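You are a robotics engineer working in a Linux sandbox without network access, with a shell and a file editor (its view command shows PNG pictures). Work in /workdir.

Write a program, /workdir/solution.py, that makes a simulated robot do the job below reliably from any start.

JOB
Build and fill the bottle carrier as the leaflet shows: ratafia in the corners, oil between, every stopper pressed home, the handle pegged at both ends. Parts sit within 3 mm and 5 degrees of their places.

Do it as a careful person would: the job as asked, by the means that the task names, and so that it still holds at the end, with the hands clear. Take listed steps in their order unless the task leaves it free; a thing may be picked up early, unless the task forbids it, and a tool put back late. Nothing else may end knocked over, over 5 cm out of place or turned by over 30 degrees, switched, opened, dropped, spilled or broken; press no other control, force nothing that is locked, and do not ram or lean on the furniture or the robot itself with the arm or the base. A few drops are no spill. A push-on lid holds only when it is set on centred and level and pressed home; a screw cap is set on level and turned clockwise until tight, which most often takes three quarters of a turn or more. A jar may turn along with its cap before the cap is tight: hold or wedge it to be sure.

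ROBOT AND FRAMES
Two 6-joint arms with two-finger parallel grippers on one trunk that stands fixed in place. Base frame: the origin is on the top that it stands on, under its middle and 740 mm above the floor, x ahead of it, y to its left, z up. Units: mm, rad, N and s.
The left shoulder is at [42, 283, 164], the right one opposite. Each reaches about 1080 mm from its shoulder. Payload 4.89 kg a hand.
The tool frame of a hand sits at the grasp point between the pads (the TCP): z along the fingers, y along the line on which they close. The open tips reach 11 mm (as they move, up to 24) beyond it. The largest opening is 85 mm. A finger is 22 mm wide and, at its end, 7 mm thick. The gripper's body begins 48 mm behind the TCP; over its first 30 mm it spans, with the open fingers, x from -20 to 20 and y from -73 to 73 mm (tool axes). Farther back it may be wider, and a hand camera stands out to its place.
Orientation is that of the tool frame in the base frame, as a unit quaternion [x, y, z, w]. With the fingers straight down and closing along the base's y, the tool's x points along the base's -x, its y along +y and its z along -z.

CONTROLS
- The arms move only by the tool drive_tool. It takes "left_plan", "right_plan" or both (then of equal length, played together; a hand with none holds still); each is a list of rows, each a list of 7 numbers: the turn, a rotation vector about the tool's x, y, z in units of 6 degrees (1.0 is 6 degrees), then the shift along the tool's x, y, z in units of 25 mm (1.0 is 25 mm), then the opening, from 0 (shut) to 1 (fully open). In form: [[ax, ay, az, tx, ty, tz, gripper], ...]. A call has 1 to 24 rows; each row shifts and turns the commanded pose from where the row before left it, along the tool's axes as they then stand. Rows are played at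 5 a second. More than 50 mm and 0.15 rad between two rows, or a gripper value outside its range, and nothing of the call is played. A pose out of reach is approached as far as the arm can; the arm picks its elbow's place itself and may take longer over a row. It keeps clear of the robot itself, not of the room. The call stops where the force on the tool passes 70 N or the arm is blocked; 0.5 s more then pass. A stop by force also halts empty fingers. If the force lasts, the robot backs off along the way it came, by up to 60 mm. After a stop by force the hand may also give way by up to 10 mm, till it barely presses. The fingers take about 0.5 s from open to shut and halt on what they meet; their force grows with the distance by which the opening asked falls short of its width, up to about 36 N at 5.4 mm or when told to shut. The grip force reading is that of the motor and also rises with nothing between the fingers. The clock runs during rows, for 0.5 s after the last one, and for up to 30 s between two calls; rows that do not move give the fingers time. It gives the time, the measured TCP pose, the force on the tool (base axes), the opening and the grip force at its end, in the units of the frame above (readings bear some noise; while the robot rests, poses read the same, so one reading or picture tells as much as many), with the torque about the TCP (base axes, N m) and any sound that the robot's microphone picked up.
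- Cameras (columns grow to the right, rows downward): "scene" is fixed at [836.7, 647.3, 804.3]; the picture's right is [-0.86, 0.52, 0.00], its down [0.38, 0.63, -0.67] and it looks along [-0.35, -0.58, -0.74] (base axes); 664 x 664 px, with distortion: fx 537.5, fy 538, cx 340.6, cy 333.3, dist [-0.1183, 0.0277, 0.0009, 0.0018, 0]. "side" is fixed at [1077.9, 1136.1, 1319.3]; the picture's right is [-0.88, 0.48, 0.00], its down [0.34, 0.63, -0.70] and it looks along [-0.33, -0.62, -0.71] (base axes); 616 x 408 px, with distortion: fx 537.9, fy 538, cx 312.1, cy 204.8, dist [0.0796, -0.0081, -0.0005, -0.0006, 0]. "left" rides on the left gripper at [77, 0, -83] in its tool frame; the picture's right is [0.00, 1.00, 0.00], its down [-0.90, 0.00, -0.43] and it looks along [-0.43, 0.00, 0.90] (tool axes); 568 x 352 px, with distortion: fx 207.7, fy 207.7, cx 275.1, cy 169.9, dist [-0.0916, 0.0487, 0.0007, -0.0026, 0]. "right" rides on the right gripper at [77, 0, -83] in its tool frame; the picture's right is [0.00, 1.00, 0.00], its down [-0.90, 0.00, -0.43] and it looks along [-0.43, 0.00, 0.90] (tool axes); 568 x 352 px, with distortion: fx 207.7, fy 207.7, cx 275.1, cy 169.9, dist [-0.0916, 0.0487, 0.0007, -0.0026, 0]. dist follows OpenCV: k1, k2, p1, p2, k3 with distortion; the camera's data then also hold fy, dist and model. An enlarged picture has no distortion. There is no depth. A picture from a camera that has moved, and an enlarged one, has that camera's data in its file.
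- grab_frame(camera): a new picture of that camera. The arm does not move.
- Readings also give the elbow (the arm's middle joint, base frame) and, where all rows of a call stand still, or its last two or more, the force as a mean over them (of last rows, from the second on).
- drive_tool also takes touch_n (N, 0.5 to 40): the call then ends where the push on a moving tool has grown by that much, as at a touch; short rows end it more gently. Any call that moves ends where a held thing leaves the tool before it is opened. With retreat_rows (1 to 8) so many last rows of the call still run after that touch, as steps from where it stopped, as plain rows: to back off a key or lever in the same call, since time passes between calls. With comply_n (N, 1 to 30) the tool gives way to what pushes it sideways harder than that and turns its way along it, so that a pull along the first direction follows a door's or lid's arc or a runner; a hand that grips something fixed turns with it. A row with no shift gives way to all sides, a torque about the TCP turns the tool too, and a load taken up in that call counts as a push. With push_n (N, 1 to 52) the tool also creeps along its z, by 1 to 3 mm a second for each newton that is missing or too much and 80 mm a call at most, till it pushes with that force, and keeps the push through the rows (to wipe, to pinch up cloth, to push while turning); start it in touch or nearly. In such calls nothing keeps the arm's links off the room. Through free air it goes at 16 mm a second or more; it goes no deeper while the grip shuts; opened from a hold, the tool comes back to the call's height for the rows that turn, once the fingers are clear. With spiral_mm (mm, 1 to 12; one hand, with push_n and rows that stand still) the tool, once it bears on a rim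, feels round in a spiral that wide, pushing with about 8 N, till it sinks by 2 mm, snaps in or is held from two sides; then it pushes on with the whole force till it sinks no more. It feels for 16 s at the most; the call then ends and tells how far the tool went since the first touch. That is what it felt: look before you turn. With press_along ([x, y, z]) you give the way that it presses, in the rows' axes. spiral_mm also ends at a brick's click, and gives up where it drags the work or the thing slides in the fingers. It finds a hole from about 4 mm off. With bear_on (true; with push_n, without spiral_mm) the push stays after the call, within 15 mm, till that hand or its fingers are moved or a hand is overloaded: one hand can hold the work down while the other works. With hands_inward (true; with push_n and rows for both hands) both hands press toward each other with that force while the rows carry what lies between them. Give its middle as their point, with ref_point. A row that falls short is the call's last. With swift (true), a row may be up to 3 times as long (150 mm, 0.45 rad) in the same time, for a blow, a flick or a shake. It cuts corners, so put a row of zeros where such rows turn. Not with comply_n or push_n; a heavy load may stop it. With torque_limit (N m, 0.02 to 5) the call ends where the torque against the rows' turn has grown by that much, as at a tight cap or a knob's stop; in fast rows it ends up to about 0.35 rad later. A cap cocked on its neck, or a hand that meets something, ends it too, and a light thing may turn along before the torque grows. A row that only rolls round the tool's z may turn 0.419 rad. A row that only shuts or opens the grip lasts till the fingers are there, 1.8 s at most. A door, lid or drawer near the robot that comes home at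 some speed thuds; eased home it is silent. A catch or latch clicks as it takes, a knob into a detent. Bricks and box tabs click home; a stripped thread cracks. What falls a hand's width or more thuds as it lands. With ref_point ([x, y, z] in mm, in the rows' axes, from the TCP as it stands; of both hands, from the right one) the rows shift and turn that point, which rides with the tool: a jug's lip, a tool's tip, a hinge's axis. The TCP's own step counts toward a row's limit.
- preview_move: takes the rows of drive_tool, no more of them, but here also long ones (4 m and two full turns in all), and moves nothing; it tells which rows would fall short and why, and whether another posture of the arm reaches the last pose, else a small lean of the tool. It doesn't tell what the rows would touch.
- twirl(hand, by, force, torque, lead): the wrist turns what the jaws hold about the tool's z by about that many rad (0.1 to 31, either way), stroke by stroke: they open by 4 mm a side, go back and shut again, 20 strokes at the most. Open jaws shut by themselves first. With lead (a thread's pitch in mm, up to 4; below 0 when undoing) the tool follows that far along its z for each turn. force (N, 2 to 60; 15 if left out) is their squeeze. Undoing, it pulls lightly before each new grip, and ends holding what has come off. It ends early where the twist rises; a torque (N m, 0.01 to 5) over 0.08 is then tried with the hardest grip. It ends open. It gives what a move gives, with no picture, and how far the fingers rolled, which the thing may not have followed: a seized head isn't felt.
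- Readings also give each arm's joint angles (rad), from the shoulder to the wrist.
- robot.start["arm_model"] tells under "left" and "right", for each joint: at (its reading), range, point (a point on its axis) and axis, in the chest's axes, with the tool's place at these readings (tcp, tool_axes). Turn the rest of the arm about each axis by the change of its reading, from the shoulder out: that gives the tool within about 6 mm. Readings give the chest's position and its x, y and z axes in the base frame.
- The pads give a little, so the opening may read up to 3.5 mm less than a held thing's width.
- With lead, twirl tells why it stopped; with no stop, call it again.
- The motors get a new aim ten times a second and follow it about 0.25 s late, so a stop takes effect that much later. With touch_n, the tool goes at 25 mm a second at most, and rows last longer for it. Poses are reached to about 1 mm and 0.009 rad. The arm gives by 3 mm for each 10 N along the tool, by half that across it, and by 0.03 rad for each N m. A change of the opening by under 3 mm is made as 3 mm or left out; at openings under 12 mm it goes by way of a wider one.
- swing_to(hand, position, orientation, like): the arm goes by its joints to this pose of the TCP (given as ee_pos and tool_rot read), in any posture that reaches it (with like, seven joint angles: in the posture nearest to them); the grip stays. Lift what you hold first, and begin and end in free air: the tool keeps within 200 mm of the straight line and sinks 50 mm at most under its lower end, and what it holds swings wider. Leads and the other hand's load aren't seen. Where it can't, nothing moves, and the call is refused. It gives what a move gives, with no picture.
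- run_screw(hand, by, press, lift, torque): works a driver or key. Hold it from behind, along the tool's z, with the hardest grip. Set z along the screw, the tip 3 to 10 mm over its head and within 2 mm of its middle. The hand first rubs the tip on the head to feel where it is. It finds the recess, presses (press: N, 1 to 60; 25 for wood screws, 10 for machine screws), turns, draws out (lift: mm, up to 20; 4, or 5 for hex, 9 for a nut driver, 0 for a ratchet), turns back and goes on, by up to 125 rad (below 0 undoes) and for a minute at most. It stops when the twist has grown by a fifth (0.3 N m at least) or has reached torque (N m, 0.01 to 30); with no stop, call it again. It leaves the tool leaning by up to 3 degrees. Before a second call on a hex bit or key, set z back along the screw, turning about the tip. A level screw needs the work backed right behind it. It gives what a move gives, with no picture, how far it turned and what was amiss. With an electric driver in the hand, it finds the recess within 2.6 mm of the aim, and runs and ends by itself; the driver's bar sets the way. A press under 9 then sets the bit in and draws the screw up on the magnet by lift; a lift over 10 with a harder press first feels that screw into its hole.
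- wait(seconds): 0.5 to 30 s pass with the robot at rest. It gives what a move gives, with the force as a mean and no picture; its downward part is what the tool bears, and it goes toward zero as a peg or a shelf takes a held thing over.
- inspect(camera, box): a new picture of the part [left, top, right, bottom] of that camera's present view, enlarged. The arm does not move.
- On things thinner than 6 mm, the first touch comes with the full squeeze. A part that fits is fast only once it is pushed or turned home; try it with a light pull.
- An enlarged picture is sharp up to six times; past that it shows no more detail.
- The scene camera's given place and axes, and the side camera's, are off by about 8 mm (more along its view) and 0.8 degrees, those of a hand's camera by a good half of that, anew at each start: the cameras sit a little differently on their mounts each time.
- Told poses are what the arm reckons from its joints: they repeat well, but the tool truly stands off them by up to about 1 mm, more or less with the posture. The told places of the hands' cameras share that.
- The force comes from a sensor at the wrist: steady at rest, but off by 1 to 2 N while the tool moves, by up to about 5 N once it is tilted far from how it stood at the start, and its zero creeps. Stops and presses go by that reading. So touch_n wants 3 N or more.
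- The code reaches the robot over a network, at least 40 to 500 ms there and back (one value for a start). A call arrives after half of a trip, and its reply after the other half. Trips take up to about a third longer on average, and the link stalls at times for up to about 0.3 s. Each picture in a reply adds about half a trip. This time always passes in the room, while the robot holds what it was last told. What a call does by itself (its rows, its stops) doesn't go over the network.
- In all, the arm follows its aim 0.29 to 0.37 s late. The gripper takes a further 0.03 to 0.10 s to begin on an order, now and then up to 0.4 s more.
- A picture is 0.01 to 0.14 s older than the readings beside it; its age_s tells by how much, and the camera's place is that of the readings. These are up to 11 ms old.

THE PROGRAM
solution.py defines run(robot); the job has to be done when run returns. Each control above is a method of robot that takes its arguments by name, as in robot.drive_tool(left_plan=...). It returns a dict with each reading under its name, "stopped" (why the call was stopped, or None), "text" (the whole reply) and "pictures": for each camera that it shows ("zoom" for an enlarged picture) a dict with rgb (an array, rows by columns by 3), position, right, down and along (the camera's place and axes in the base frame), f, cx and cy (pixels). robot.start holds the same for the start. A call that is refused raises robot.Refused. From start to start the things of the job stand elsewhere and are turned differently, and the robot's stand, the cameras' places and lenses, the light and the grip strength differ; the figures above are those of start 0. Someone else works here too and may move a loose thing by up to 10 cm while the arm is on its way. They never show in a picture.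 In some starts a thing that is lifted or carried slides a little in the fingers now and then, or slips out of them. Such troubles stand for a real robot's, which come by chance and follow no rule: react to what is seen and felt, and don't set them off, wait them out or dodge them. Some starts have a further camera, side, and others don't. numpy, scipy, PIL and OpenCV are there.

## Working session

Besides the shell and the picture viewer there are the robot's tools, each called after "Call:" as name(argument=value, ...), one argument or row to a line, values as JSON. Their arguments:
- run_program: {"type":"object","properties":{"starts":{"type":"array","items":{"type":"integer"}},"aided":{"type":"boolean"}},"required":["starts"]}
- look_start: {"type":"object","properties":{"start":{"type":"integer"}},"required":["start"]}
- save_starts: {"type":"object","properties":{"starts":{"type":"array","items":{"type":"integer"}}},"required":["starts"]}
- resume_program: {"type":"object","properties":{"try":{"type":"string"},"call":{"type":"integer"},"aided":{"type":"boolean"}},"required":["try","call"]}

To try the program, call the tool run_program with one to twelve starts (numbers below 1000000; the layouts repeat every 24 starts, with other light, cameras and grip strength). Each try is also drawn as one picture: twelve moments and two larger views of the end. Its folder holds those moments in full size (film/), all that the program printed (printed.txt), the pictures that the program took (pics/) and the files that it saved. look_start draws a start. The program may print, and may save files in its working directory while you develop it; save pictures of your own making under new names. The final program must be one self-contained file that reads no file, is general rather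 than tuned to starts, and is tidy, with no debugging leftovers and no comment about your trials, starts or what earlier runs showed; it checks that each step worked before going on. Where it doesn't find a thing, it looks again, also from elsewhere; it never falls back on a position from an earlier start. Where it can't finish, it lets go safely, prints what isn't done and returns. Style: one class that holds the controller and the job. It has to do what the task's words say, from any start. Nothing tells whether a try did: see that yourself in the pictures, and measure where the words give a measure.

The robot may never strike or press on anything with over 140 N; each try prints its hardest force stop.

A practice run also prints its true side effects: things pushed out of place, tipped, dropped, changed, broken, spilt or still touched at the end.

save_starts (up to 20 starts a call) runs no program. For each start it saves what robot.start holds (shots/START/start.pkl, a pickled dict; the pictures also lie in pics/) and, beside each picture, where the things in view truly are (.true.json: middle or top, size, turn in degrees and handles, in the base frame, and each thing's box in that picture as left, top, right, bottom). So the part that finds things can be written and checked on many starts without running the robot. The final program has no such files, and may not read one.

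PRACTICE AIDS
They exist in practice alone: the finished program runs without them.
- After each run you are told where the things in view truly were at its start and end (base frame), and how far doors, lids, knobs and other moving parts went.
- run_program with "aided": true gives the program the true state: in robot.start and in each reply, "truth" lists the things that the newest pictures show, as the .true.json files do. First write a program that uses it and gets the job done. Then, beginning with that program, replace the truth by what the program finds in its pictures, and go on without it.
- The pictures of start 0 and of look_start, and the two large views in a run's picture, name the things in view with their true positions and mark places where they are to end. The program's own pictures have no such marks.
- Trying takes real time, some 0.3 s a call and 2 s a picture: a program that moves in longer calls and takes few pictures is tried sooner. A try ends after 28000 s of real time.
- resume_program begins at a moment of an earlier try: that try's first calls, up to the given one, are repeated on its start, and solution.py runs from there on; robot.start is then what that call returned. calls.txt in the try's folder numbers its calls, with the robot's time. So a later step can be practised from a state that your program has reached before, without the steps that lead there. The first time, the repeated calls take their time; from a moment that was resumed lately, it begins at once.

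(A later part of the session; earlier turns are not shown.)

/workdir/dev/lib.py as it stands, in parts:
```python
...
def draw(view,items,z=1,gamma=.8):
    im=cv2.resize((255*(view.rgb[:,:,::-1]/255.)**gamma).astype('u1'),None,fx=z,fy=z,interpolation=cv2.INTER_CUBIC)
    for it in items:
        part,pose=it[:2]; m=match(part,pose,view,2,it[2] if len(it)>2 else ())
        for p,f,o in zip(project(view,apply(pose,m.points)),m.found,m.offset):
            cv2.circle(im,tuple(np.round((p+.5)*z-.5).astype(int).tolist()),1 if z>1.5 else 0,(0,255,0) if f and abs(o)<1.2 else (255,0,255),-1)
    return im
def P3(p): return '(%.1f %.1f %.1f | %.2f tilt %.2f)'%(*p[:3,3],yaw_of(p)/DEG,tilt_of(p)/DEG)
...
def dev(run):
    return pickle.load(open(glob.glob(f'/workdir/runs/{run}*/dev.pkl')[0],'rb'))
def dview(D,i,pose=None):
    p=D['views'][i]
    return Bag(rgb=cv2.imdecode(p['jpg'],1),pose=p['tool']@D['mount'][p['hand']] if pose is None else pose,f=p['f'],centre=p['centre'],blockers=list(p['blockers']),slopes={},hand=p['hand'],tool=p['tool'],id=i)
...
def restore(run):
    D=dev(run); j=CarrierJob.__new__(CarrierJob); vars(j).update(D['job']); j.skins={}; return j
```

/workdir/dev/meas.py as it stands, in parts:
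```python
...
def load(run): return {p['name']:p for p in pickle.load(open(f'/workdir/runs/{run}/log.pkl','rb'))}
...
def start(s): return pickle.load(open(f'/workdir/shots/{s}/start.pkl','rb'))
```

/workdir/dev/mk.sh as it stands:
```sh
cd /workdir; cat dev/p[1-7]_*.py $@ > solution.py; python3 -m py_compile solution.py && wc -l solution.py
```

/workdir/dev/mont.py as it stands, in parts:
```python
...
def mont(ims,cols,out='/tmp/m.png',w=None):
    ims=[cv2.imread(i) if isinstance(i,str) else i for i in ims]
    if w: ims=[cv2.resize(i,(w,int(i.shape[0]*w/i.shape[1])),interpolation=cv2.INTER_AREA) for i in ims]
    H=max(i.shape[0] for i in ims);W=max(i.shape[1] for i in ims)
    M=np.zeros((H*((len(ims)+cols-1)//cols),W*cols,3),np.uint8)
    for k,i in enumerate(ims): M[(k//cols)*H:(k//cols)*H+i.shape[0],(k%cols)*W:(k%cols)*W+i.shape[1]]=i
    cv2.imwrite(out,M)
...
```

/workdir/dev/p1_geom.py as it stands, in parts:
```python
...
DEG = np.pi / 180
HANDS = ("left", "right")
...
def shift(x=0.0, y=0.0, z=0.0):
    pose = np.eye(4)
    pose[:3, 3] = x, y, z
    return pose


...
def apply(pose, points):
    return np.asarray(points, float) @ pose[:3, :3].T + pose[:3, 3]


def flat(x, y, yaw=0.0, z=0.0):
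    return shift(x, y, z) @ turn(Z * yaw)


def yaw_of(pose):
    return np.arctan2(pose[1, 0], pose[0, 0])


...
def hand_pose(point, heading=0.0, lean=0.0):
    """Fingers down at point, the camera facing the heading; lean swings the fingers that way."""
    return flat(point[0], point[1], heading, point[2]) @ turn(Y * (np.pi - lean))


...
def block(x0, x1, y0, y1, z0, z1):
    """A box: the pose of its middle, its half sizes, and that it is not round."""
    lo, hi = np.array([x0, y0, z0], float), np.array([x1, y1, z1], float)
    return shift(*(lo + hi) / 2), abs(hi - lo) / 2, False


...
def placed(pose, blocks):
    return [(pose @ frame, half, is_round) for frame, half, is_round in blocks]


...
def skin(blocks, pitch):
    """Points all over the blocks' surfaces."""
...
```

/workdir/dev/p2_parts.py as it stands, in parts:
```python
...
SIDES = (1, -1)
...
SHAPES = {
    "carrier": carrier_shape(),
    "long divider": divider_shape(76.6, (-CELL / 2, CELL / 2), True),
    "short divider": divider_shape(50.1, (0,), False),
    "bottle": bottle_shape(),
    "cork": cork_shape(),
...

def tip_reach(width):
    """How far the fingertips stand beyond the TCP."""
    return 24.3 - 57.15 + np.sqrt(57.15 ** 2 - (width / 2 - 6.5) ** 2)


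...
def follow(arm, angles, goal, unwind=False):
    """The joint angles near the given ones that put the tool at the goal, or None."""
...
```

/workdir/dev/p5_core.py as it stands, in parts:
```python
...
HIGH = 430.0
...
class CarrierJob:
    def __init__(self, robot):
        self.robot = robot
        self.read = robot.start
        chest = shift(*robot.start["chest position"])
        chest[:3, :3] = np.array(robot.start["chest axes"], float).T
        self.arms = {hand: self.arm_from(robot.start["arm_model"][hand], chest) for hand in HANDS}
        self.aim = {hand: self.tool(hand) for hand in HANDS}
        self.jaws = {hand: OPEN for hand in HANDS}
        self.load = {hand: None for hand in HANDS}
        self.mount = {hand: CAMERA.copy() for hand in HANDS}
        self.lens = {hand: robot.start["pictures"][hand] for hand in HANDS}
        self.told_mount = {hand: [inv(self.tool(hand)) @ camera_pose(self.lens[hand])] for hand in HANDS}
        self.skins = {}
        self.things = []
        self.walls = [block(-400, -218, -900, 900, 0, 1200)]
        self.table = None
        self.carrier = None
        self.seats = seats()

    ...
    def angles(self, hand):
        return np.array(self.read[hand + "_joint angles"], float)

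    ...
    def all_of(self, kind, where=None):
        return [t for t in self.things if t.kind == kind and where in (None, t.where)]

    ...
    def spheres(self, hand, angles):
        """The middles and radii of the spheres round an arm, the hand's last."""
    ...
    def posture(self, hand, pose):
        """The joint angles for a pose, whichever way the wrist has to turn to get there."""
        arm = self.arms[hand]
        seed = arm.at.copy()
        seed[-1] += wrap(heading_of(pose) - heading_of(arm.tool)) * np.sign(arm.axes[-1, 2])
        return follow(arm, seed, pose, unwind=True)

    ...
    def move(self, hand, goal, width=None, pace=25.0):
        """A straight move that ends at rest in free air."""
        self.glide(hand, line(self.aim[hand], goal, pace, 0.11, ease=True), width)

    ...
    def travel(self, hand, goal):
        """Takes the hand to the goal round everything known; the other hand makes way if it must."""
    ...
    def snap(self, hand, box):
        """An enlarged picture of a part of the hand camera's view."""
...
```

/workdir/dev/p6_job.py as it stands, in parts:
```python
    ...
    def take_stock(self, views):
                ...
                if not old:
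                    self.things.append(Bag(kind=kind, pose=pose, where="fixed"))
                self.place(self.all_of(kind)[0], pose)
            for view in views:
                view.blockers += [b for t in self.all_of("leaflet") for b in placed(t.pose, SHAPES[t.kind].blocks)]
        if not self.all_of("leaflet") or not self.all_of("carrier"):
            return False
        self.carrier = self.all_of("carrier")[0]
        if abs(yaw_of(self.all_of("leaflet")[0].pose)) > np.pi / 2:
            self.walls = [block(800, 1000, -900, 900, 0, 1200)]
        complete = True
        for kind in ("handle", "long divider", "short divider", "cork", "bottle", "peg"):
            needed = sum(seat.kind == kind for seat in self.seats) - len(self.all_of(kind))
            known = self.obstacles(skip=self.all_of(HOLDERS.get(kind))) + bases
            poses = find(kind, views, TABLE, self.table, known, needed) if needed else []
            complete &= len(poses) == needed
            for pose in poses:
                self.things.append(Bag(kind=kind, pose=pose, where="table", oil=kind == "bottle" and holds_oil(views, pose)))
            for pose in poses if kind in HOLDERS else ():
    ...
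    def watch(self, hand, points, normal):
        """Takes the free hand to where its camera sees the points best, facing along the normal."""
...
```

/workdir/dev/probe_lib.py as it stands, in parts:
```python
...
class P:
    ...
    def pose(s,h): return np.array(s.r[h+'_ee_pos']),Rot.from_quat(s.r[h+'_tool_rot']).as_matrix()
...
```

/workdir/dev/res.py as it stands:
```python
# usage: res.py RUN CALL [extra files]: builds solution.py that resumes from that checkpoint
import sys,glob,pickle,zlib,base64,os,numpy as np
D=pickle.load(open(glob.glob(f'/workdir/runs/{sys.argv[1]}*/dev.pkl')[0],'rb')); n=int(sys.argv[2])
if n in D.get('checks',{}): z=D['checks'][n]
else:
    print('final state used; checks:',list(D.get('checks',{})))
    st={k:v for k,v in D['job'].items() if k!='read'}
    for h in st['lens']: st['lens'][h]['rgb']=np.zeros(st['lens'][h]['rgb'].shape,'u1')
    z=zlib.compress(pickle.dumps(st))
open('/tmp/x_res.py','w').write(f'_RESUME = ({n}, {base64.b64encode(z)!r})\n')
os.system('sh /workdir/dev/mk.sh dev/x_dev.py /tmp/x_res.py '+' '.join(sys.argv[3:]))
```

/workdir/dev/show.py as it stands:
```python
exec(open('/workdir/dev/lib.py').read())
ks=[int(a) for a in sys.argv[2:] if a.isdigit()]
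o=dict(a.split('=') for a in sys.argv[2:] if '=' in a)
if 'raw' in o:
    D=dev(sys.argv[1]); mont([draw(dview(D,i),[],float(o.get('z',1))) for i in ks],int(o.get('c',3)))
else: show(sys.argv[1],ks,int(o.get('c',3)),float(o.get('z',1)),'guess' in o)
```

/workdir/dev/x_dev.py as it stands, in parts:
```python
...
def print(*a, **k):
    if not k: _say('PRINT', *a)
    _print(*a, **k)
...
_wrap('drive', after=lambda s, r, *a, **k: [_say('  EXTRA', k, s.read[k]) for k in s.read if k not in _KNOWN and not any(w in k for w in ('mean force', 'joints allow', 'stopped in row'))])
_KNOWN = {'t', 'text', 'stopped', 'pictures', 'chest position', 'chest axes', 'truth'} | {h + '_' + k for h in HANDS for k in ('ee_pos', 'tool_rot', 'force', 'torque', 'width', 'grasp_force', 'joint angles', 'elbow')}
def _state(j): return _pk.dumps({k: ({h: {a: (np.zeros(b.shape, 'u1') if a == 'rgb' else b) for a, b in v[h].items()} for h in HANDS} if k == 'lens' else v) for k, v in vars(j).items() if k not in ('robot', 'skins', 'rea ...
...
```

View /tmp/m.png

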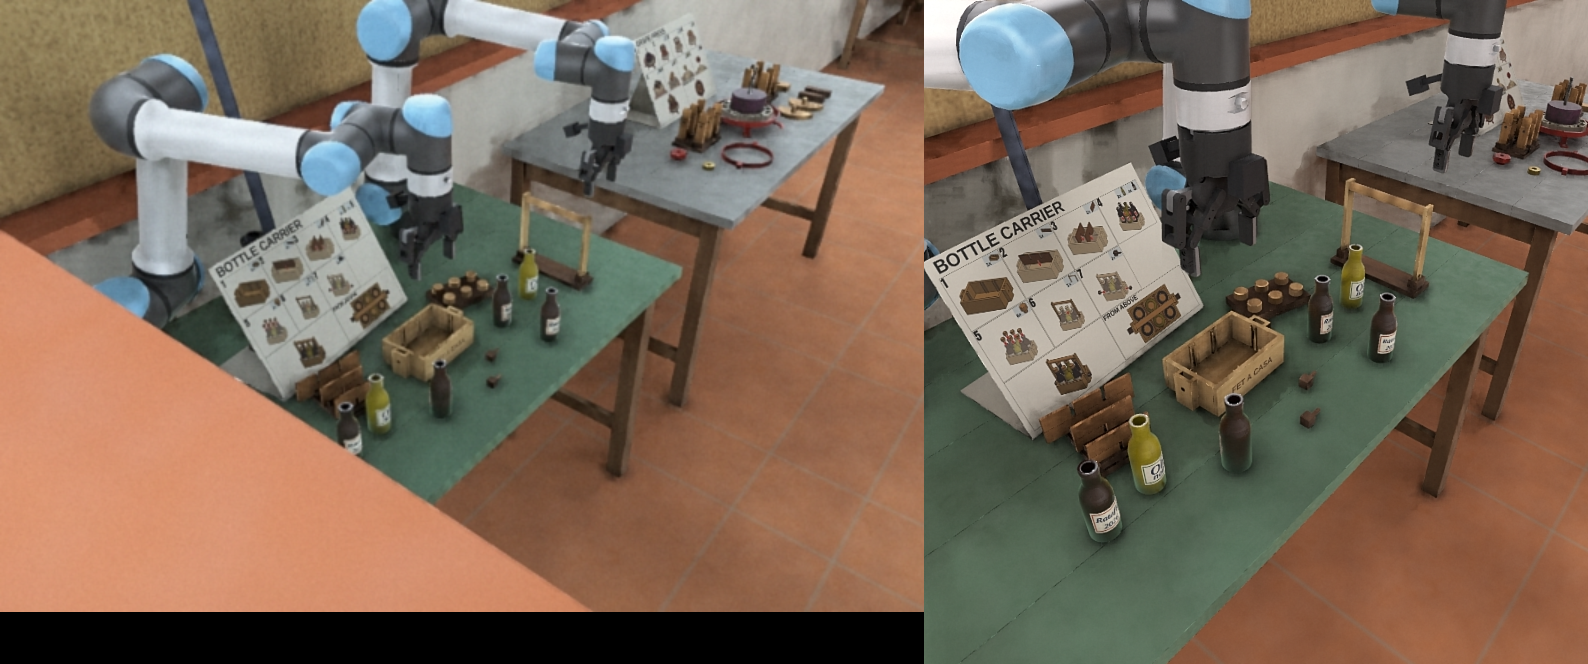

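```bash
cd /workdir; cat >> dev/lib.py <<'E'
def checkpoint(run,n):
    import zlib
    D=dev(run); j=CarrierJob.__new__(CarrierJob); vars(j).update(pickle.loads(zlib.decompress(D['checks'][n]))); j.skins={}
    j.read={}
    for h in HANDS:
        j.read.update({h+'_ee_pos':j.aim[h][:3,3],h+'_tool_rot':Rotation.from_matrix(j.aim[h][:3,:3]).as_quat(),h+'_width':j.jaws[h],h+'_joint angles':j.posture(h,j.aim[h])})
    return j
E
cat > /tmp/t.py <<'E'
exec(open('/workdir/dev/lib.py').read())
np.set_printoptions(precision=2,suppress=True)
j=checkpoint('013',426); k=restore('013')
for a in ('left_ee_pos','left_tool_rot','left_joint angles'): j.read[a]=k.read[a]
j.aim['left']=k.aim['left']
def glide(h,poses,w=None):
    q=j.angles(h)
    for i,p in enumerate(poses):
        q=follow(j.arms[h],q,p); m,r=j.spheres(h,q); b=np.argmin(m[:,0]-r)
        print(i,P3(p),q,'back',m[b],round((m[:,0]-r).min()))
j.glide=glide; j.set_jaws=lambda *a:0
seat=[s for s in j.seats if s.kind=='handle'][0]
ends = SHAPES[seat.kind].skin[SHAPES[seat.kind].skin[:, 2] < 40]
place=j.carrier.pose@seat.pose
j.watch('left',apply(shift(z=62)@place,ends),place[:3,1])
E
python3 /tmp/t.py
cat > /tmp/x_wall.py <<'E'

def _work(self):
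    for hand in HANDS:
        self.move(hand, shift(z=HIGH - self.aim[hand][2, 3]) @ self.aim[hand])
    for hand, s in zip(HANDS, SIDES):
        self.travel(hand, hand_pose([500, s * 200, 430], 0))
        for z in (400, 700):
            self.move(hand, hand_pose([480, s * 180, z], 0, -45 * DEG))
            self.snap(hand, (100, 20, 450, 237))
        self.move(hand, hand_pose([500, s * 300, 500], 0))
CarrierJob.work = _work
E
sh dev/mk.sh dev/x_dev.py /tmp/x_wall.py
```

```text
0 (440.0 -280.0 420.4 | -179.97 tilt 0.07) [ 0.01 -0.24  0.    1.59  1.35  1.57  0.01] back [ -42.9  -268.39  576.97] -105
1 (440.0 -280.0 397.5 | -179.97 tilt 0.07) [ 0.01 -0.25  0.    1.66  1.41  1.57  0.01] back [ -47.63 -268.46  575.79] -110
2 (440.0 -280.0 359.3 | -179.97 tilt 0.07) [ 0.01 -0.26  0.    1.76  1.5   1.57  0.01] back [ -51.33 -268.51  574.82] -113
3 (440.0 -280.0 321.1 | -179.97 tilt 0.07) [ 0.01 -0.26  0.    1.86  1.6   1.57  0.01] back [ -52.06 -268.52  574.63] -114
4 (440.0 -280.0 283.0 | -179.97 tilt 0.07) [ 0.01 -0.25  0.    1.95  1.7   1.57  0.01] back [ -48.97 -268.48  575.44] -111
5 (440.0 -280.0 244.8 | -179.97 tilt 0.07) [ 0.01 -0.24  0.    2.04  1.8   1.57  0.01] back [ -41.66 -268.37  577.27] -104
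6 (440.0 -280.0 225.7 | -179.97 tilt 0.07) [ 0.01 -0.22  0.    2.08  1.86  1.57  0.01] back [ -36.85 -268.3   578.4 ] -99
7 (440.0 -280.0 220.0 | -179.97 tilt 0.07) [ 0.01 -0.22  0.    2.09  1.87  1.57  0.01] back [ -34.45 -268.26  578.94] -96
8 (435.9 -270.5 220.0 | -179.97 tilt 0.88) [ 0.04 -0.23  0.    2.1   1.89  1.57  0.04] back [ -42.28 -270.86  578.02] -104
9 (426.0 -247.6 220.0 | -179.97 tilt 3.00) [ 0.1  -0.25  0.    2.13  1.93  1.57  0.1 ] back [ -60.03 -278.47  575.92] -122
10 (409.7 -209.4 220.0 | -179.98 tilt 6.53) [ 0.22 -0.26  0.    2.16  2.01  1.59  0.22] back [ -81.3  -294.98  574.51] -143
11 (393.3 -171.3 220.0 | -179.98 tilt 10.06) [ 0.35 -0.26  0.    2.18  2.08  1.63  0.34] back [ -94.72 -313.35  574.85] -157
12 (376.9 -133.2 220.0 | -179.99 tilt 13.59) [ 0.48 -0.24  0.    2.18  2.16  1.68  0.47] back [ -99.16 -330.3   577.19] -161
13 (360.5 -95.0 220.0 | -179.99 tilt 17.12) [ 0.61 -0.2   0.    2.17  2.22  1.74  0.59] back [ -95.99 -342.48  580.85] -158
14 (344.1 -56.9 220.0 | -179.99 tilt 20.65) [ 0.74 -0.14  0.    2.15  2.28  1.81  0.71] back [ -87.73 -347.59  584.76] -150
15 (327.7 -18.7 220.0 | -180.00 tilt 24.18) [ 0.86 -0.08  0.    2.11  2.32  1.89  0.81] back [ -77.27 -344.82  587.8 ] -139
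16 (311.3 19.4 220.0 | -180.00 tilt 27.71) [ 0.97 -0.    0.    2.06  2.35  1.96  0.91] back [ -70.34 -330.51  164.  ] -134
17 (303.1 38.5 220.0 | -180.00 tilt 29.47) [1.02 0.03 0.   2.03 2.36 2.   0.96] back [ -74.82 -337.43  164.  ] -139
18 (300.7 44.2 220.0 | -180.00 tilt 30.00) [1.04 0.05 0.   2.02 2.36 2.02 0.97] back [ -75.92 -339.25  164.  ] -140
19 (300.7 44.2 226.6 | 180.00 tilt 30.00) [1.04 0.04 0.   2.01 2.34 2.02 0.97] back [ -75.91 -339.23  164.  ] -140
20 (300.7 44.2 242.4 | 180.00 tilt 30.00) [1.04 0.02 0.   1.99 2.29 2.02 0.97] back [ -75.91 -339.23  164.  ] -140
21 (300.7 44.2 268.8 | 180.00 tilt 30.00) [ 1.04 -0.01  0.    1.94  2.22  2.02  0.97] back [ -75.91 -339.23  164.  ] -140
22 (300.7 44.2 282.0 | 180.00 tilt 30.00) [ 1.04 -0.02  0.    1.91  2.18  2.02  0.97] back [ -75.91 -339.23  164.  ] -140
23 (300.7 44.2 285.9 | 180.00 tilt 30.00) [ 1.04 -0.02  0.    1.91  2.17  2.02  0.97] back [ -75.91 -339.23  164.  ] -140
1490 solution.py
```

Call:
run_program(
  starts=[3],
)

```text
start 3: the program ran to its end; ended at 14 s after 6 calls; force stops 0; side effects: none; picture: runs/014_start3/film.png
truly, at the start (base frame, mm): wooden bottle carrier middle [438.0, 37.0, 29.0], turned 93.0 degrees; long divider middle [365.0, -185.0, 37.0], turned 83.0 degrees; short divider middle [454.0, -196.0, 37.0], turned 83.0 degrees; short divider middle [410.0, -190.0, 37.0], turned 83.0 degrees; small ratafia bottle middle [584.0, -93.0, 63.0], turned -86.0 degrees; small oil bottle middle [519.0, -201.0, 63.0], turned 101.0 degrees; small ratafia bottle middle [532.0, -291.0, 63.0], turned 94.0 degrees; small ratafia bottle middle [498.0, 220.0, 63.0], turned 105.0 degrees; small oil bottle middle [480.0, 348.0, 63.0], turned 89.0 degrees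; small ratafia bottle middle [611.0, 246.0, 63.0], turned 83.0 degrees; carrier handle middle [464.0, 475.0, 100.0], turned 178.0 degrees; handle peg middle [615.0, 45.0, 9.0], turned -90.0 degrees; handle peg middle [559.0, 111.0, 9.0], turned -84.0 degrees; cork stopper middle [368.0, 191.0, 21.0], turned 75.0 degrees; cork stopper middle [381.0, 237.0, 21.0], turned 75.0 degrees; cork stopper middle [393.0, 284.0, 21.0], turned 75.0 degrees
truly, at the end (base frame, mm): wooden bottle carrier middle [438.0, 37.0, 29.0], turned 93.0 degrees; long divider middle [365.0, -185.0, 37.0], turned 83.0 degrees; short divider middle [454.0, -196.0, 37.0], turned 83.0 degrees; short divider middle [410.0, -190.0, 37.0], turned 83.0 degrees; small ratafia bottle middle [584.0, -93.0, 63.0], turned -86.0 degrees; small oil bottle middle [519.0, -201.0, 63.0], turned 101.0 degrees; small ratafia bottle middle [532.0, -291.0, 63.0], turned 94.0 degrees; small ratafia bottle middle [498.0, 220.0, 63.0], turned 105.0 degrees; small oil bottle middle [480.0, 348.0, 63.0], turned 89.0 degrees; small ratafia bottle middle [611.0, 246.0, 63.0], turned 83.0 degrees; carrier handle middle [464.0, 475.0, 100.0], turned 178.0 degrees; handle peg middle [615.0, 45.0, 9.0], turned -90.0 degrees; handle peg middle [559.0, 111.0, 9.0], turned -84.0 degrees; cork stopper middle [368.0, 191.0, 21.0], turned 75.0 degrees; cork stopper middle [381.0, 237.0, 21.0], turned 75.0 degrees; cork stopper middle [393.0, 284.0, 21.0], turned 75.0 degrees
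nd, hand_pose([480, s * 180, z], 0, -45 * DEG))
    ~~~~~~~~~^^^^^^^^^^^^^^^^^^^^^^^^^^^^^^^^^^^^^^^^^^^^^^^^^^
  File "solution.py", line 982, in move
    self.glide(hand, line(self.aim[hand], goal, pace, 0.11, ease=True), width)
    ~~~~~~~~~~^^^^^^^^^^^^^^^^^^^^^^^^^^^^^^^^^^^^^^^^^^^^^^^^^^^^^^^^^^^^^^^^
  File "solution.py", line 990, in glide
    raise Trouble(f"the {hand} hand did not get where it was sent: {stopped}")
<run_path>.Trouble: the left hand did not get where it was sent: None
```

```bash
cd /workdir; cat > /tmp/x_wall.py <<'E'

def _work(self):
    for hand in HANDS:
        self.move(hand, shift(z=HIGH - self.aim[hand][2, 3]) @ self.aim[hand])
    for hand, s in zip(HANDS[1:], SIDES[1:]):
        self.travel(hand, hand_pose([500, s * 300, 430], 0))
        for x, z in ((450, 330), (450, 600), (600, 330)):
            try: self.move(hand, hand_pose([x, s * 300, z], 0, -30 * DEG))
            except Trouble as e: print(e, self.read['text'][-200:])
            self.snap(hand, (60, 50, 510, 330))
CarrierJob.work = _work
E
sh dev/mk.sh dev/x_dev.py /tmp/x_wall.py; tail -3 runs/014_start3/calls.txt; grep -c . runs/014_start3/log.txt; ls runs/014_start3/pics; python3 dev/show.py 014 0 raw=1 c=1 z=2
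```

```text
1490 solution.py
4 11.4 s drive_tool
5 11.8 s inspect
6 14.3 s drive_tool
14
000_left.json
000_left.png
000_right.json
000_right.png
000_scene.json
000_scene.png
000_side.json
000_side.png
007_zoom.json
007_zoom.png
```

View /tmp/m.png

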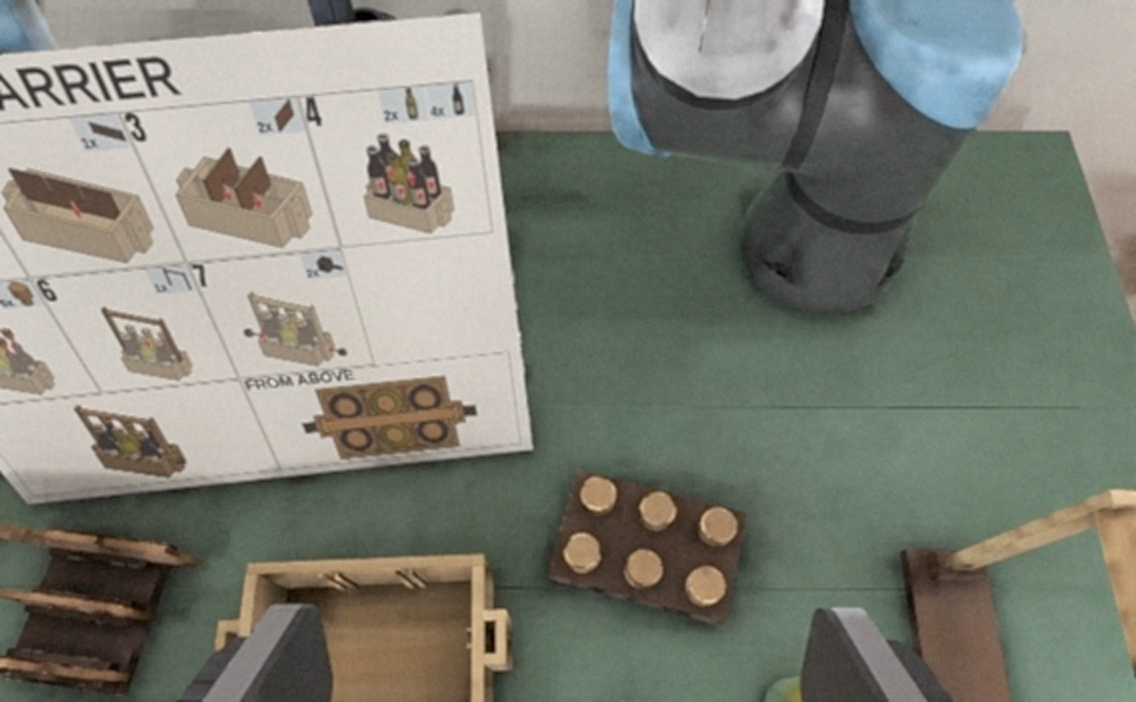

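```bash
cd /workdir; cat > /tmp/x_wall.py <<'E'

def _work(self):
    for hand in HANDS:
        self.move(hand, shift(z=HIGH - self.aim[hand][2, 3]) @ self.aim[hand])
    for hand, s in zip(HANDS[1:], SIDES[1:]):
        self.travel(hand, hand_pose([480, s * 330, 430], s * 170 * DEG))
        for x, z in ((430, 300), (430, 600)):
            try: self.move(hand, hand_pose([x, s * 330, z], s * 170 * DEG, 30 * DEG))
            except Trouble as e: print(e, self.read['text'][-200:])
            self.snap(hand, (90, 60, 470, 295))
CarrierJob.work = _work
E
sh dev/mk.sh dev/x_dev.py /tmp/x_wall.py
```

```text
1490 solution.py
```

Call:
run_program(
  starts=[3,0],
)

```text
start 3: the program ran to its end; ended at 21 s after 8 calls; force stops 0; side effects: none; picture: runs/015_start3/film.png
truly, at the start (base frame, mm): wooden bottle carrier middle [438.0, 37.0, 29.0], turned 93.0 degrees; long divider middle [365.0, -185.0, 37.0], turned 83.0 degrees; short divider middle [454.0, -196.0, 37.0], turned 83.0 degrees; short divider middle [410.0, -190.0, 37.0], turned 83.0 degrees; small ratafia bottle middle [584.0, -93.0, 63.0], turned -86.0 degrees; small oil bottle middle [519.0, -201.0, 63.0], turned 101.0 degrees; small ratafia bottle middle [532.0, -291.0, 63.0], turned 94.0 degrees; small ratafia bottle middle [498.0, 220.0, 63.0], turned 105.0 degrees; small oil bottle middle [480.0, 348.0, 63.0], turned 89.0 degrees; small ratafia bottle middle [611.0, 246.0, 63.0], turned 83.0 degrees; carrier handle middle [464.0, 475.0, 100.0], turned 178.0 degrees; handle peg middle [615.0, 45.0, 9.0], turned -90.0 degrees; handle peg middle [559.0, 111.0, 9.0], turned -84.0 degrees; cork stopper middle [368.0, 191.0, 21.0], turned 75.0 degrees; cork stopper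 middle [381.0, 237.0, 21.0], turned 75.0 degrees; cork stopper middle [393.0, 284.0, 21.0], turned 75.0 degrees
truly, at the end (base frame, mm): wooden bottle carrier middle [438.0, 37.0, 29.0], turned 93.0 degrees; long divider middle [365.0, -185.0, 37.0], turned 83.0 degrees; short divider middle [454.0, -196.0, 37.0], turned 83.0 degrees; short divider middle [410.0, -190.0, 37.0], turned 83.0 degrees; small ratafia bottle middle [584.0, -93.0, 63.0], turned -86.0 degrees; small oil bottle middle [519.0, -201.0, 63.0], turned 101.0 degrees; small ratafia bottle middle [532.0, -291.0, 63.0], turned 94.0 degrees; small ratafia bottle middle [498.0, 220.0, 63.0], turned 105.0 degrees; small oil bottle middle [480.0, 348.0, 63.0], turned 89.0 degrees; small ratafia bottle middle [611.0, 246.0, 63.0], turned 83.0 degrees; carrier handle middle [464.0, 475.0, 100.0], turned 178.0 degrees; handle peg middle [615.0, 45.0, 9.0], turned -90.0 degrees; handle peg middle [559.0, 111.0, 9.0], turned -84.0 degrees; cork stopper middle [368.0, 191.0, 21.0], turned 75.0 degrees; cork stopper middle [381.0, 237.0, 21.0], turned 75.0 degrees; cork stopper middle [393.0, 284.0, 21.0], turned 75.0 degrees

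start 0: the program ran to its end; ended at 20 s after 8 calls; force stops 0; side effects: none; picture: runs/015_start0/film.png
truly, at the start (base frame, mm): wooden bottle carrier middle [457.0, 30.0, 29.0], turned 80.0 degrees; long divider middle [364.0, -179.0, 37.0], turned 71.0 degrees; short divider middle [448.0, -209.0, 37.0], turned 71.0 degrees; short divider middle [406.0, -194.0, 37.0], turned 71.0 degrees; small ratafia bottle middle [586.0, -118.0, 63.0], turned 41.0 degrees; small oil bottle middle [594.0, -231.0, 63.0], turned 72.0 degrees; small ratafia bottle middle [538.0, -306.0, 63.0], turned 177.0 degrees; small ratafia bottle middle [525.0, 221.0, 63.0], turned 115.0 degrees; small oil bottle middle [497.0, 336.0, 63.0], turned -22.0 degrees; small ratafia bottle middle [600.0, 235.0, 63.0], turned 90.0 degrees; carrier handle middle [412.0, 441.0, 100.0], turned -178.0 degrees; handle peg middle [640.0, 25.0, 9.0], turned -91.0 degrees; handle peg middle [565.0, 114.0, 9.0], turned 103.0 degrees; cork stopper middle [418.0, 221.0, 21.0], turned 94.0 degrees; cork stopper middle [415.0, 269.0, 21.0], turned 94.0 degrees; cork stopper middle [412.0, 317.0, 21.0], turned 94.0 degrees
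truly, at the end (base frame, mm): wooden bottle carrier middle [457.0, 30.0, 29.0], turned 80.0 degrees; long divider middle [364.0, -179.0, 37.0], turned 71.0 degrees; short divider middle [448.0, -209.0, 37.0], turned 71.0 degrees; short divider middle [406.0, -194.0, 37.0], turned 71.0 degrees; small ratafia bottle middle [586.0, -118.0, 63.0], turned 41.0 degrees; small oil bottle middle [594.0, -231.0, 63.0], turned 72.0 degrees; small ratafia bottle middle [538.0, -306.0, 63.0], turned 177.0 degrees; small ratafia bottle middle [525.0, 221.0, 63.0], turned 115.0 degrees; small oil bottle middle [497.0, 336.0, 63.0], turned -22.0 degrees; small ratafia bottle middle [600.0, 235.0, 63.0], turned 90.0 degrees; carrier handle middle [412.0, 441.0, 100.0], turned -178.0 degrees; handle peg middle [640.0, 25.0, 9.0], turned -91.0 degrees; handle peg middle [565.0, 114.0, 9.0], turned 103.0 degrees; cork stopper middle [418.0, 221.0, 21.0], turned 94.0 degrees; cork stopper middle [415.0, 269.0, 21.0], turned 94.0 degrees; cork stopper middle [412.0, 317.0, 21.0], turned 94.0 degrees
```

```bash
cd /workdir; python3 - <<'E'
exec(open('/workdir/dev/lib.py').read())
ims=[]
for r in ('015_start3','015_start0'):
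    D=dev(r)
    for i in D['views']:
        v=dview(D,i); print(P3(v.pose),v.f,v.centre, v.pose[:3,2]); ims.append(draw(v,[],1.3))
mont(ims,2)
E
```

```text
(535.4 -311.1 333.8 | -80.15 tilt 55.33) 296.9 [274.3 164.8] [-0.81 -0.14 -0.57]
(536.5 -310.8 633.5 | -80.18 tilt 55.60) 296.9 [274.3 164.8] [-0.81 -0.14 -0.56]
(536.5 -311.0 333.7 | -80.07 tilt 55.41) 296.9 [274.3 164.8] [-0.81 -0.14 -0.57]
(537.0 -311.0 634.1 | -80.01 tilt 55.39) 296.9 [274.3 164.8] [-0.81 -0.14 -0.57]
```

View /tmp/m.png

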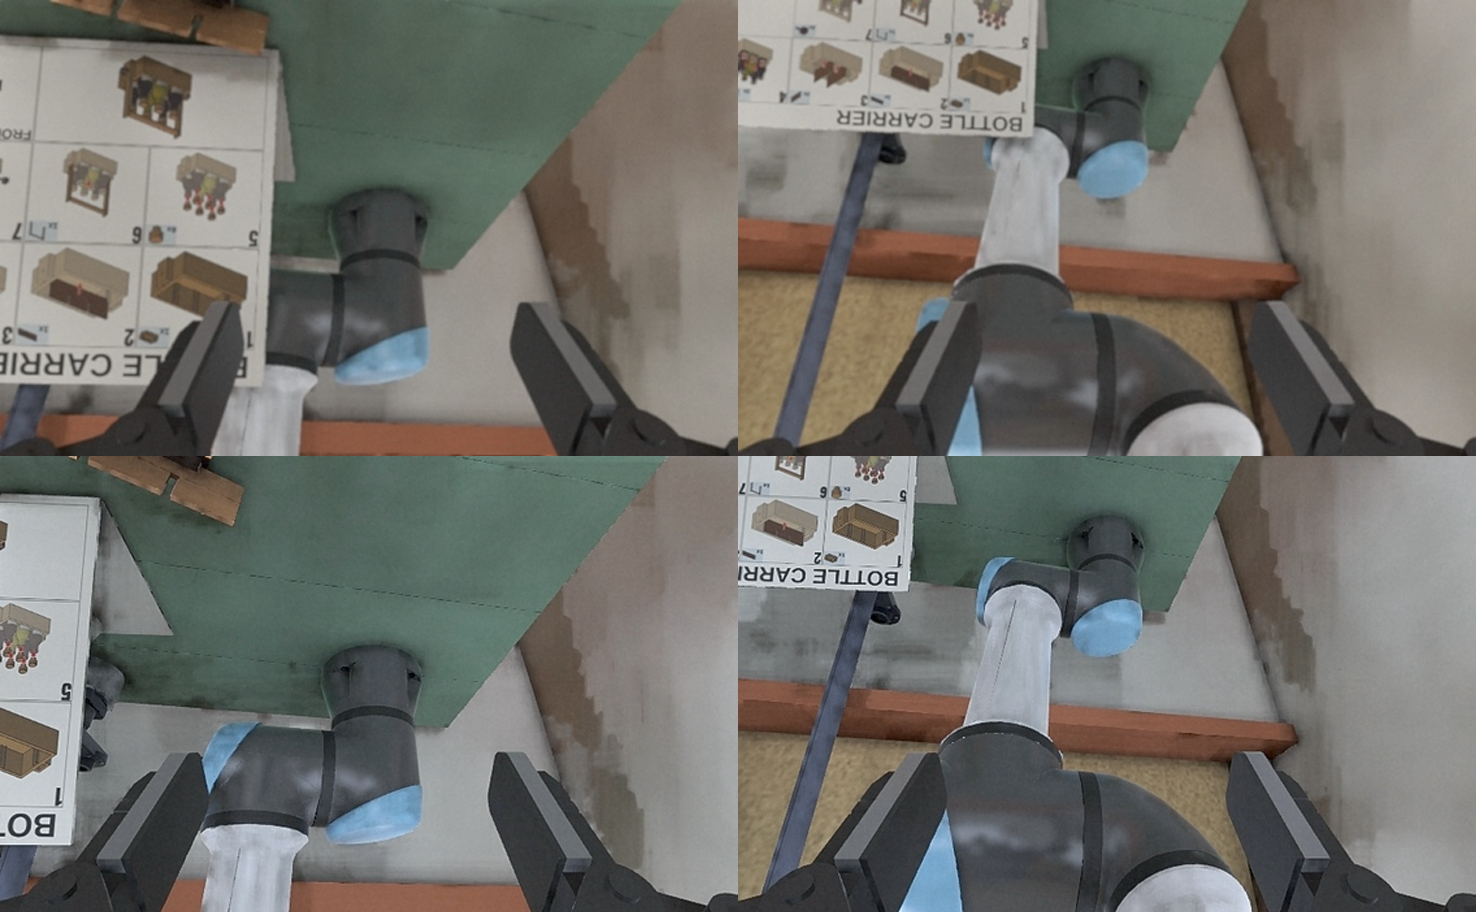

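```bash
cd /workdir; python3 - <<'E'
exec(open('/workdir/dev/lib.py').read())
np.set_printoptions(precision=1,suppress=True)
def ray(v,px): 
    p=(np.array(px)+.5)/1.3-.5; return v.pose[:3,3], v.pose[:3,:3]@np.r_[(p-v.centre)/v.f,1]
def meet(r1,r2,ax):
    A=np.c_[r1[1][ax],-r2[1][ax]]; t=np.linalg.solve(A,(r2[0]-r1[0])[ax]); return r1[0]+r1[1]*t[0], r2[0]+r2[1]*t[1]
for r,lo,hi in (('015_start3',(450,422),[(412,250),(412,272),(412,292)]),('015_start0',(450,883-456),[(412,710-456),(412,731-456),(412,752-456)])):
    D=dev(r); a,b=dview(D,0),dview(D,1)
    for h in hi: print(r,meet(ray(a,lo),ray(b,h),[0,2]))
    o,d=ray(b,(558,270)); 
    for x in (-140,-180,-240): print('ledge end',o+d*(x-o[0])/d[0])
    for px in ((530,200),(556,310)):
        o,d=ray(a,px); print('corner',[o+d*(x-o[0])/d[0] for x in (-200,-240,-280)])
    o,d=ray(a,(452,269)); print('table corner',o-d*o[2]/d[2])
E
```

```text
015_start3 (array([-110.9, -571. ,  256.7]), array([-110.9, -534.4,  256.7]))
015_start3 (array([-236.4, -621.4,  241.7]), array([-236.4, -573. ,  241.7]))
015_start3 (array([-388.4, -682.5,  223.6]), array([-388.4, -619.7,  223.6]))
ledge end [-140.  -872.6  257.9]
ledge end [-180.  -905.8  235.7]
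ledge end [-240.  -955.6  202.4]
corner [array([-200. , -905.3, -286.8]), array([-240. , -937.6, -320.6]), array([-280. , -969.9, -354.4])]
corner [array([-200. , -884.6,   19.7]), array([-240. , -915.7,    2.6]), array([-280. , -946.9,  -14.5])]
table corner [ -88.3 -601.9    0. ]
015_start0 (array([-105.9, -569.7,  265.6]), array([-105.9, -535.5,  265.6]))
015_start0 (array([-221.5, -616.3,  253.3]), array([-221.5, -571.2,  253.3]))
015_start0 (array([-374.5, -677.9,  237.1]), array([-374.5, -618.5,  237.1]))
ledge end [-140.  -878.3  254.7]
ledge end [-180.  -911.8  232.2]
ledge end [-240.  -962.1  198.6]
corner [array([-200. , -911. , -284.7]), array([-240. , -943.6, -318.3]), array([-280. , -976.1, -351.9])]
corner [array([-200. , -888.6,   22.3]), array([-240. , -920. ,    5.4]), array([-280. , -951.3,  -11.5])]
table corner [ -90.2 -606.     0. ]
```

```bash
cd /workdir; python3 - <<'E'
exec(open('/workdir/dev/lib.py').read())
import json
ims=[]
for s in range(24):
    im=cv2.imread(f'/workdir/shots/{s}/pics/000_scene.png'); c=json.load(open(f'/workdir/shots/{s}/pics/000_scene.json'))
    R=np.array([c['right'],c['down'],c['along']]); 
    def pr(P): return cv2.projectPoints((np.array(P,float)-c['position'])@R.T,np.zeros(3),np.zeros(3),np.array([[c['f'],0,c['cx']],[0,c.get('fy',c['f']),c['cy']],[0,0,1]]),np.array(c['dist']))[0][:,0]
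    for x,z,col in ((-108,257,(255,255,0)),(-108,306,(255,255,0)),(726,257,(255,0,255)),(726,306,(255,0,255)))[(2 if s==15 else 0):(4 if s==15 else 2)]:
        for p in pr([(x,y,z) for y in range(-700,701,50)]):
            if abs(p).max()<2000: cv2.circle(im,tuple(p.astype(int).tolist()),4,col,-1)
    im=cv2.resize(im,(300,300),interpolation=cv2.INTER_AREA); cv2.putText(im,str(s),(4,290),0,.7,(0,255,255),2); ims.append(im)
mont(ims,6)
E
```

```text
(no output)
```

View /tmp/m.png

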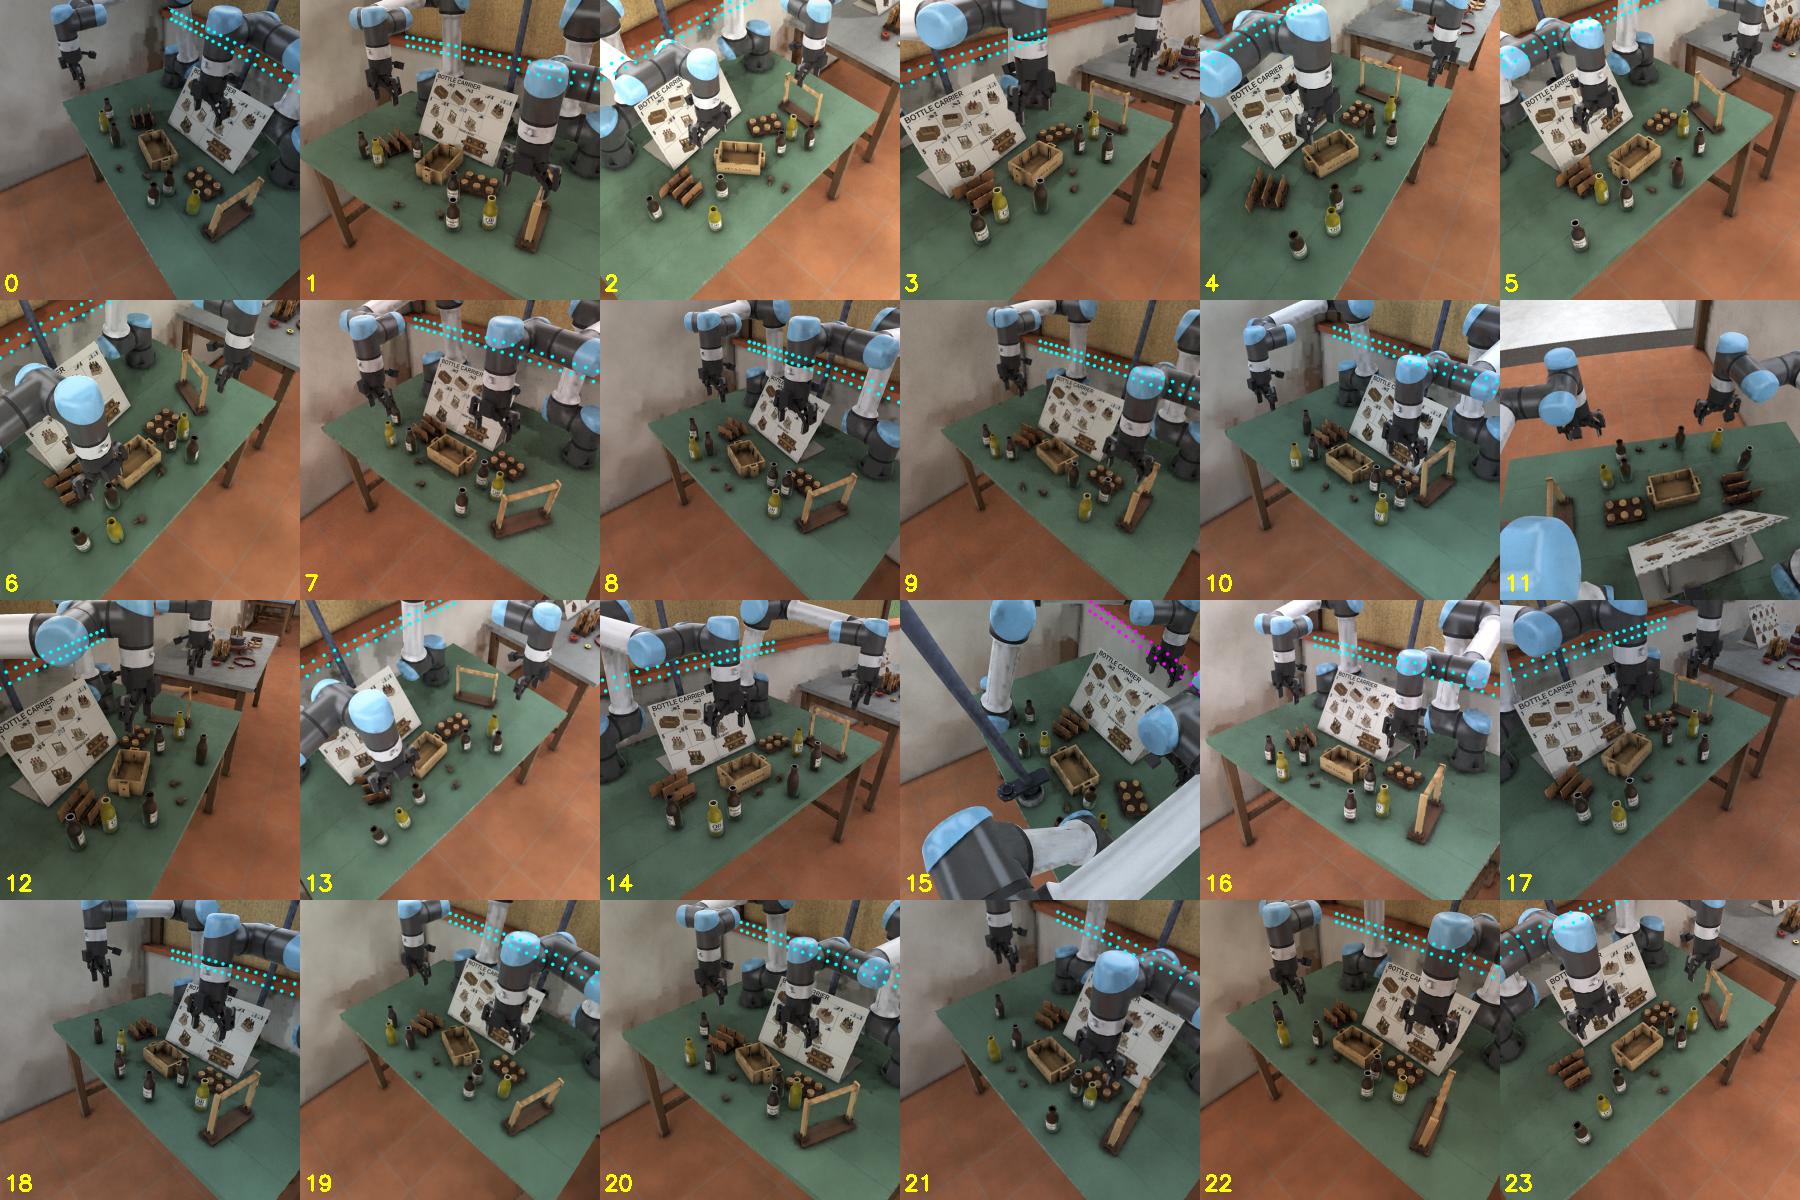

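```bash
cd /workdir; python3 - <<'E'
p='dev/p2_parts.py'; s=open(p).read()
s=s.replace('''

def tip_reach(width):''','''
# The wall behind the leaflet with its ledge, and the side wall: behind the robot, or across the table from it.
WALLS = [block(-400, -190, -900, 900, 0, 1200), block(-200, -104, -900, 900, 250, 312), block(-400, 900, -1100, -860, 0, 1200)]
FAR_WALLS = placed(flat(618, 0, np.pi), WALLS)


def tip_reach(width):''')
open(p,'w').write(s)
p='dev/p5_core.py'; s=open(p).read()
s=s.replace("self.walls = [block(-400, -218, -900, 900, 0, 1200)]","self.walls = WALLS + FAR_WALLS[1:]")
open(p,'w').write(s)
p='dev/p6_job.py'; s=open(p).read()
s=s.replace('''        if abs(yaw_of(self.all_of("leaflet")[0].pose)) > np.pi / 2:
            self.walls = [block(800, 1000, -900, 900, 0, 1200)]
''','''        self.walls = WALLS if abs(yaw_of(self.all_of("leaflet")[0].pose)) < np.pi / 2 else FAR_WALLS
''')
open(p,'w').write(s)
E
cat > /tmp/x_p.py <<'E'
def _patch(j): j.walls = WALLS
E
python3 dev/res.py 013 426 /tmp/x_p.py; python3 - <<'E'
import pickle,numpy as np
for s in range(24):
    st=pickle.load(open(f'/workdir/shots/{s}/start.pkl','rb')); print(s,st['left_ee_pos'],st['right_ee_pos'],st['left_joint angles'][:2],st['right_joint angles'][:2])
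E
```

```text
1484 solution.py
0 [410.6, 237.8, 344.9] [653.2, -281.7, 271.8] [0.133, -0.286] [0.007, 0.255]
1 [600.3, 336.9, 259.4] [514.9, -222.6, 303.7] [-0.094, 0.112] [0.136, -0.028]
2 [529.0, 184.9, 318.3] [500.3, -253.1, 336.8] [0.206, 0.038] [0.073, -0.096]
3 [614.3, 403.1, 318.7] [556.3, -75.2, 330.6] [-0.215, 0.11] [0.384, 0.23]
4 [678.9, 260.5, 259.3] [523.4, -202.1, 318.5] [0.04, 0.332] [0.175, 0.005]
5 [627.2, 379.2, 299.2] [519.8, -211.0, 336.4] [-0.166, 0.148] [0.157, -0.012]
6 [617.1, 264.9, 265.3] [599.5, -253.6, 279.6] [0.037, 0.183] [0.059, 0.147]
7 [514.1, 223.6, 325.8] [596.7, -174.0, 279.0] [0.133, -0.037] [0.201, 0.208]
8 [502.5, 249.8, 346.4] [551.6, -101.4, 325.0] [0.08, -0.087] [0.344, 0.185]
9 [552.8, 330.4, 282.2] [521.5, -207.0, 336.6] [-0.091, -0.009] [0.166, -0.003]
10 [571.8, 325.5, 305.0] [653.2, -281.7, 272.1] [-0.077, 0.031] [0.007, 0.255]
11 [545.5, 256.3, 268.2] [532.7, -173.8, 271.4] [0.059, 0.024] [0.227, 0.072]
12 [533.6, 423.9, 289.3] [557.0, -69.6, 330.4] [-0.295, -0.079] [0.393, 0.239]
13 [628.2, 364.2, 314.8] [593.7, -166.0, 325.7] [-0.14, 0.15] [0.215, 0.199]
14 [687.1, 362.1, 273.2] [542.8, -139.2, 295.7] [-0.122, 0.302] [0.284, 0.126]
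15 [559.9, 35.7, 308.6] [283.1, -266.3, 326.0] [0.442, 0.298] [0.086, -0.634]
16 [526.2, 374.3, 276.2] [542.3, -142.8, 291.7] [-0.192, -0.087] [0.278, 0.12]
17 [490.8, 271.7, 311.9] [548.8, -114.5, 345.8] [0.033, -0.131] [0.323, 0.162]
18 [541.8, 143.8, 318.1] [622.8, -320.1, 355.6] [0.276, 0.113] [-0.061, 0.152]
19 [537.5, 161.3, 351.1] [473.7, -300.7, 311.8] [0.246, 0.08] [-0.037, -0.194]
20 [513.6, 224.7, 311.2] [545.6, -129.9, 320.8] [0.131, -0.035] [0.3, 0.138]
21 [551.5, 235.9, 305.7] [490.7, -271.3, 353.6] [0.099, 0.042] [0.033, -0.133]
22 [501.9, 250.1, 312.5] [577.9, -222.3, 265.3] [0.08, -0.086] [0.12, 0.127]
23 [518.0, 215.5, 292.8] [518.9, -213.0, 353.1] [0.15, -0.012] [0.155, -0.016]
```

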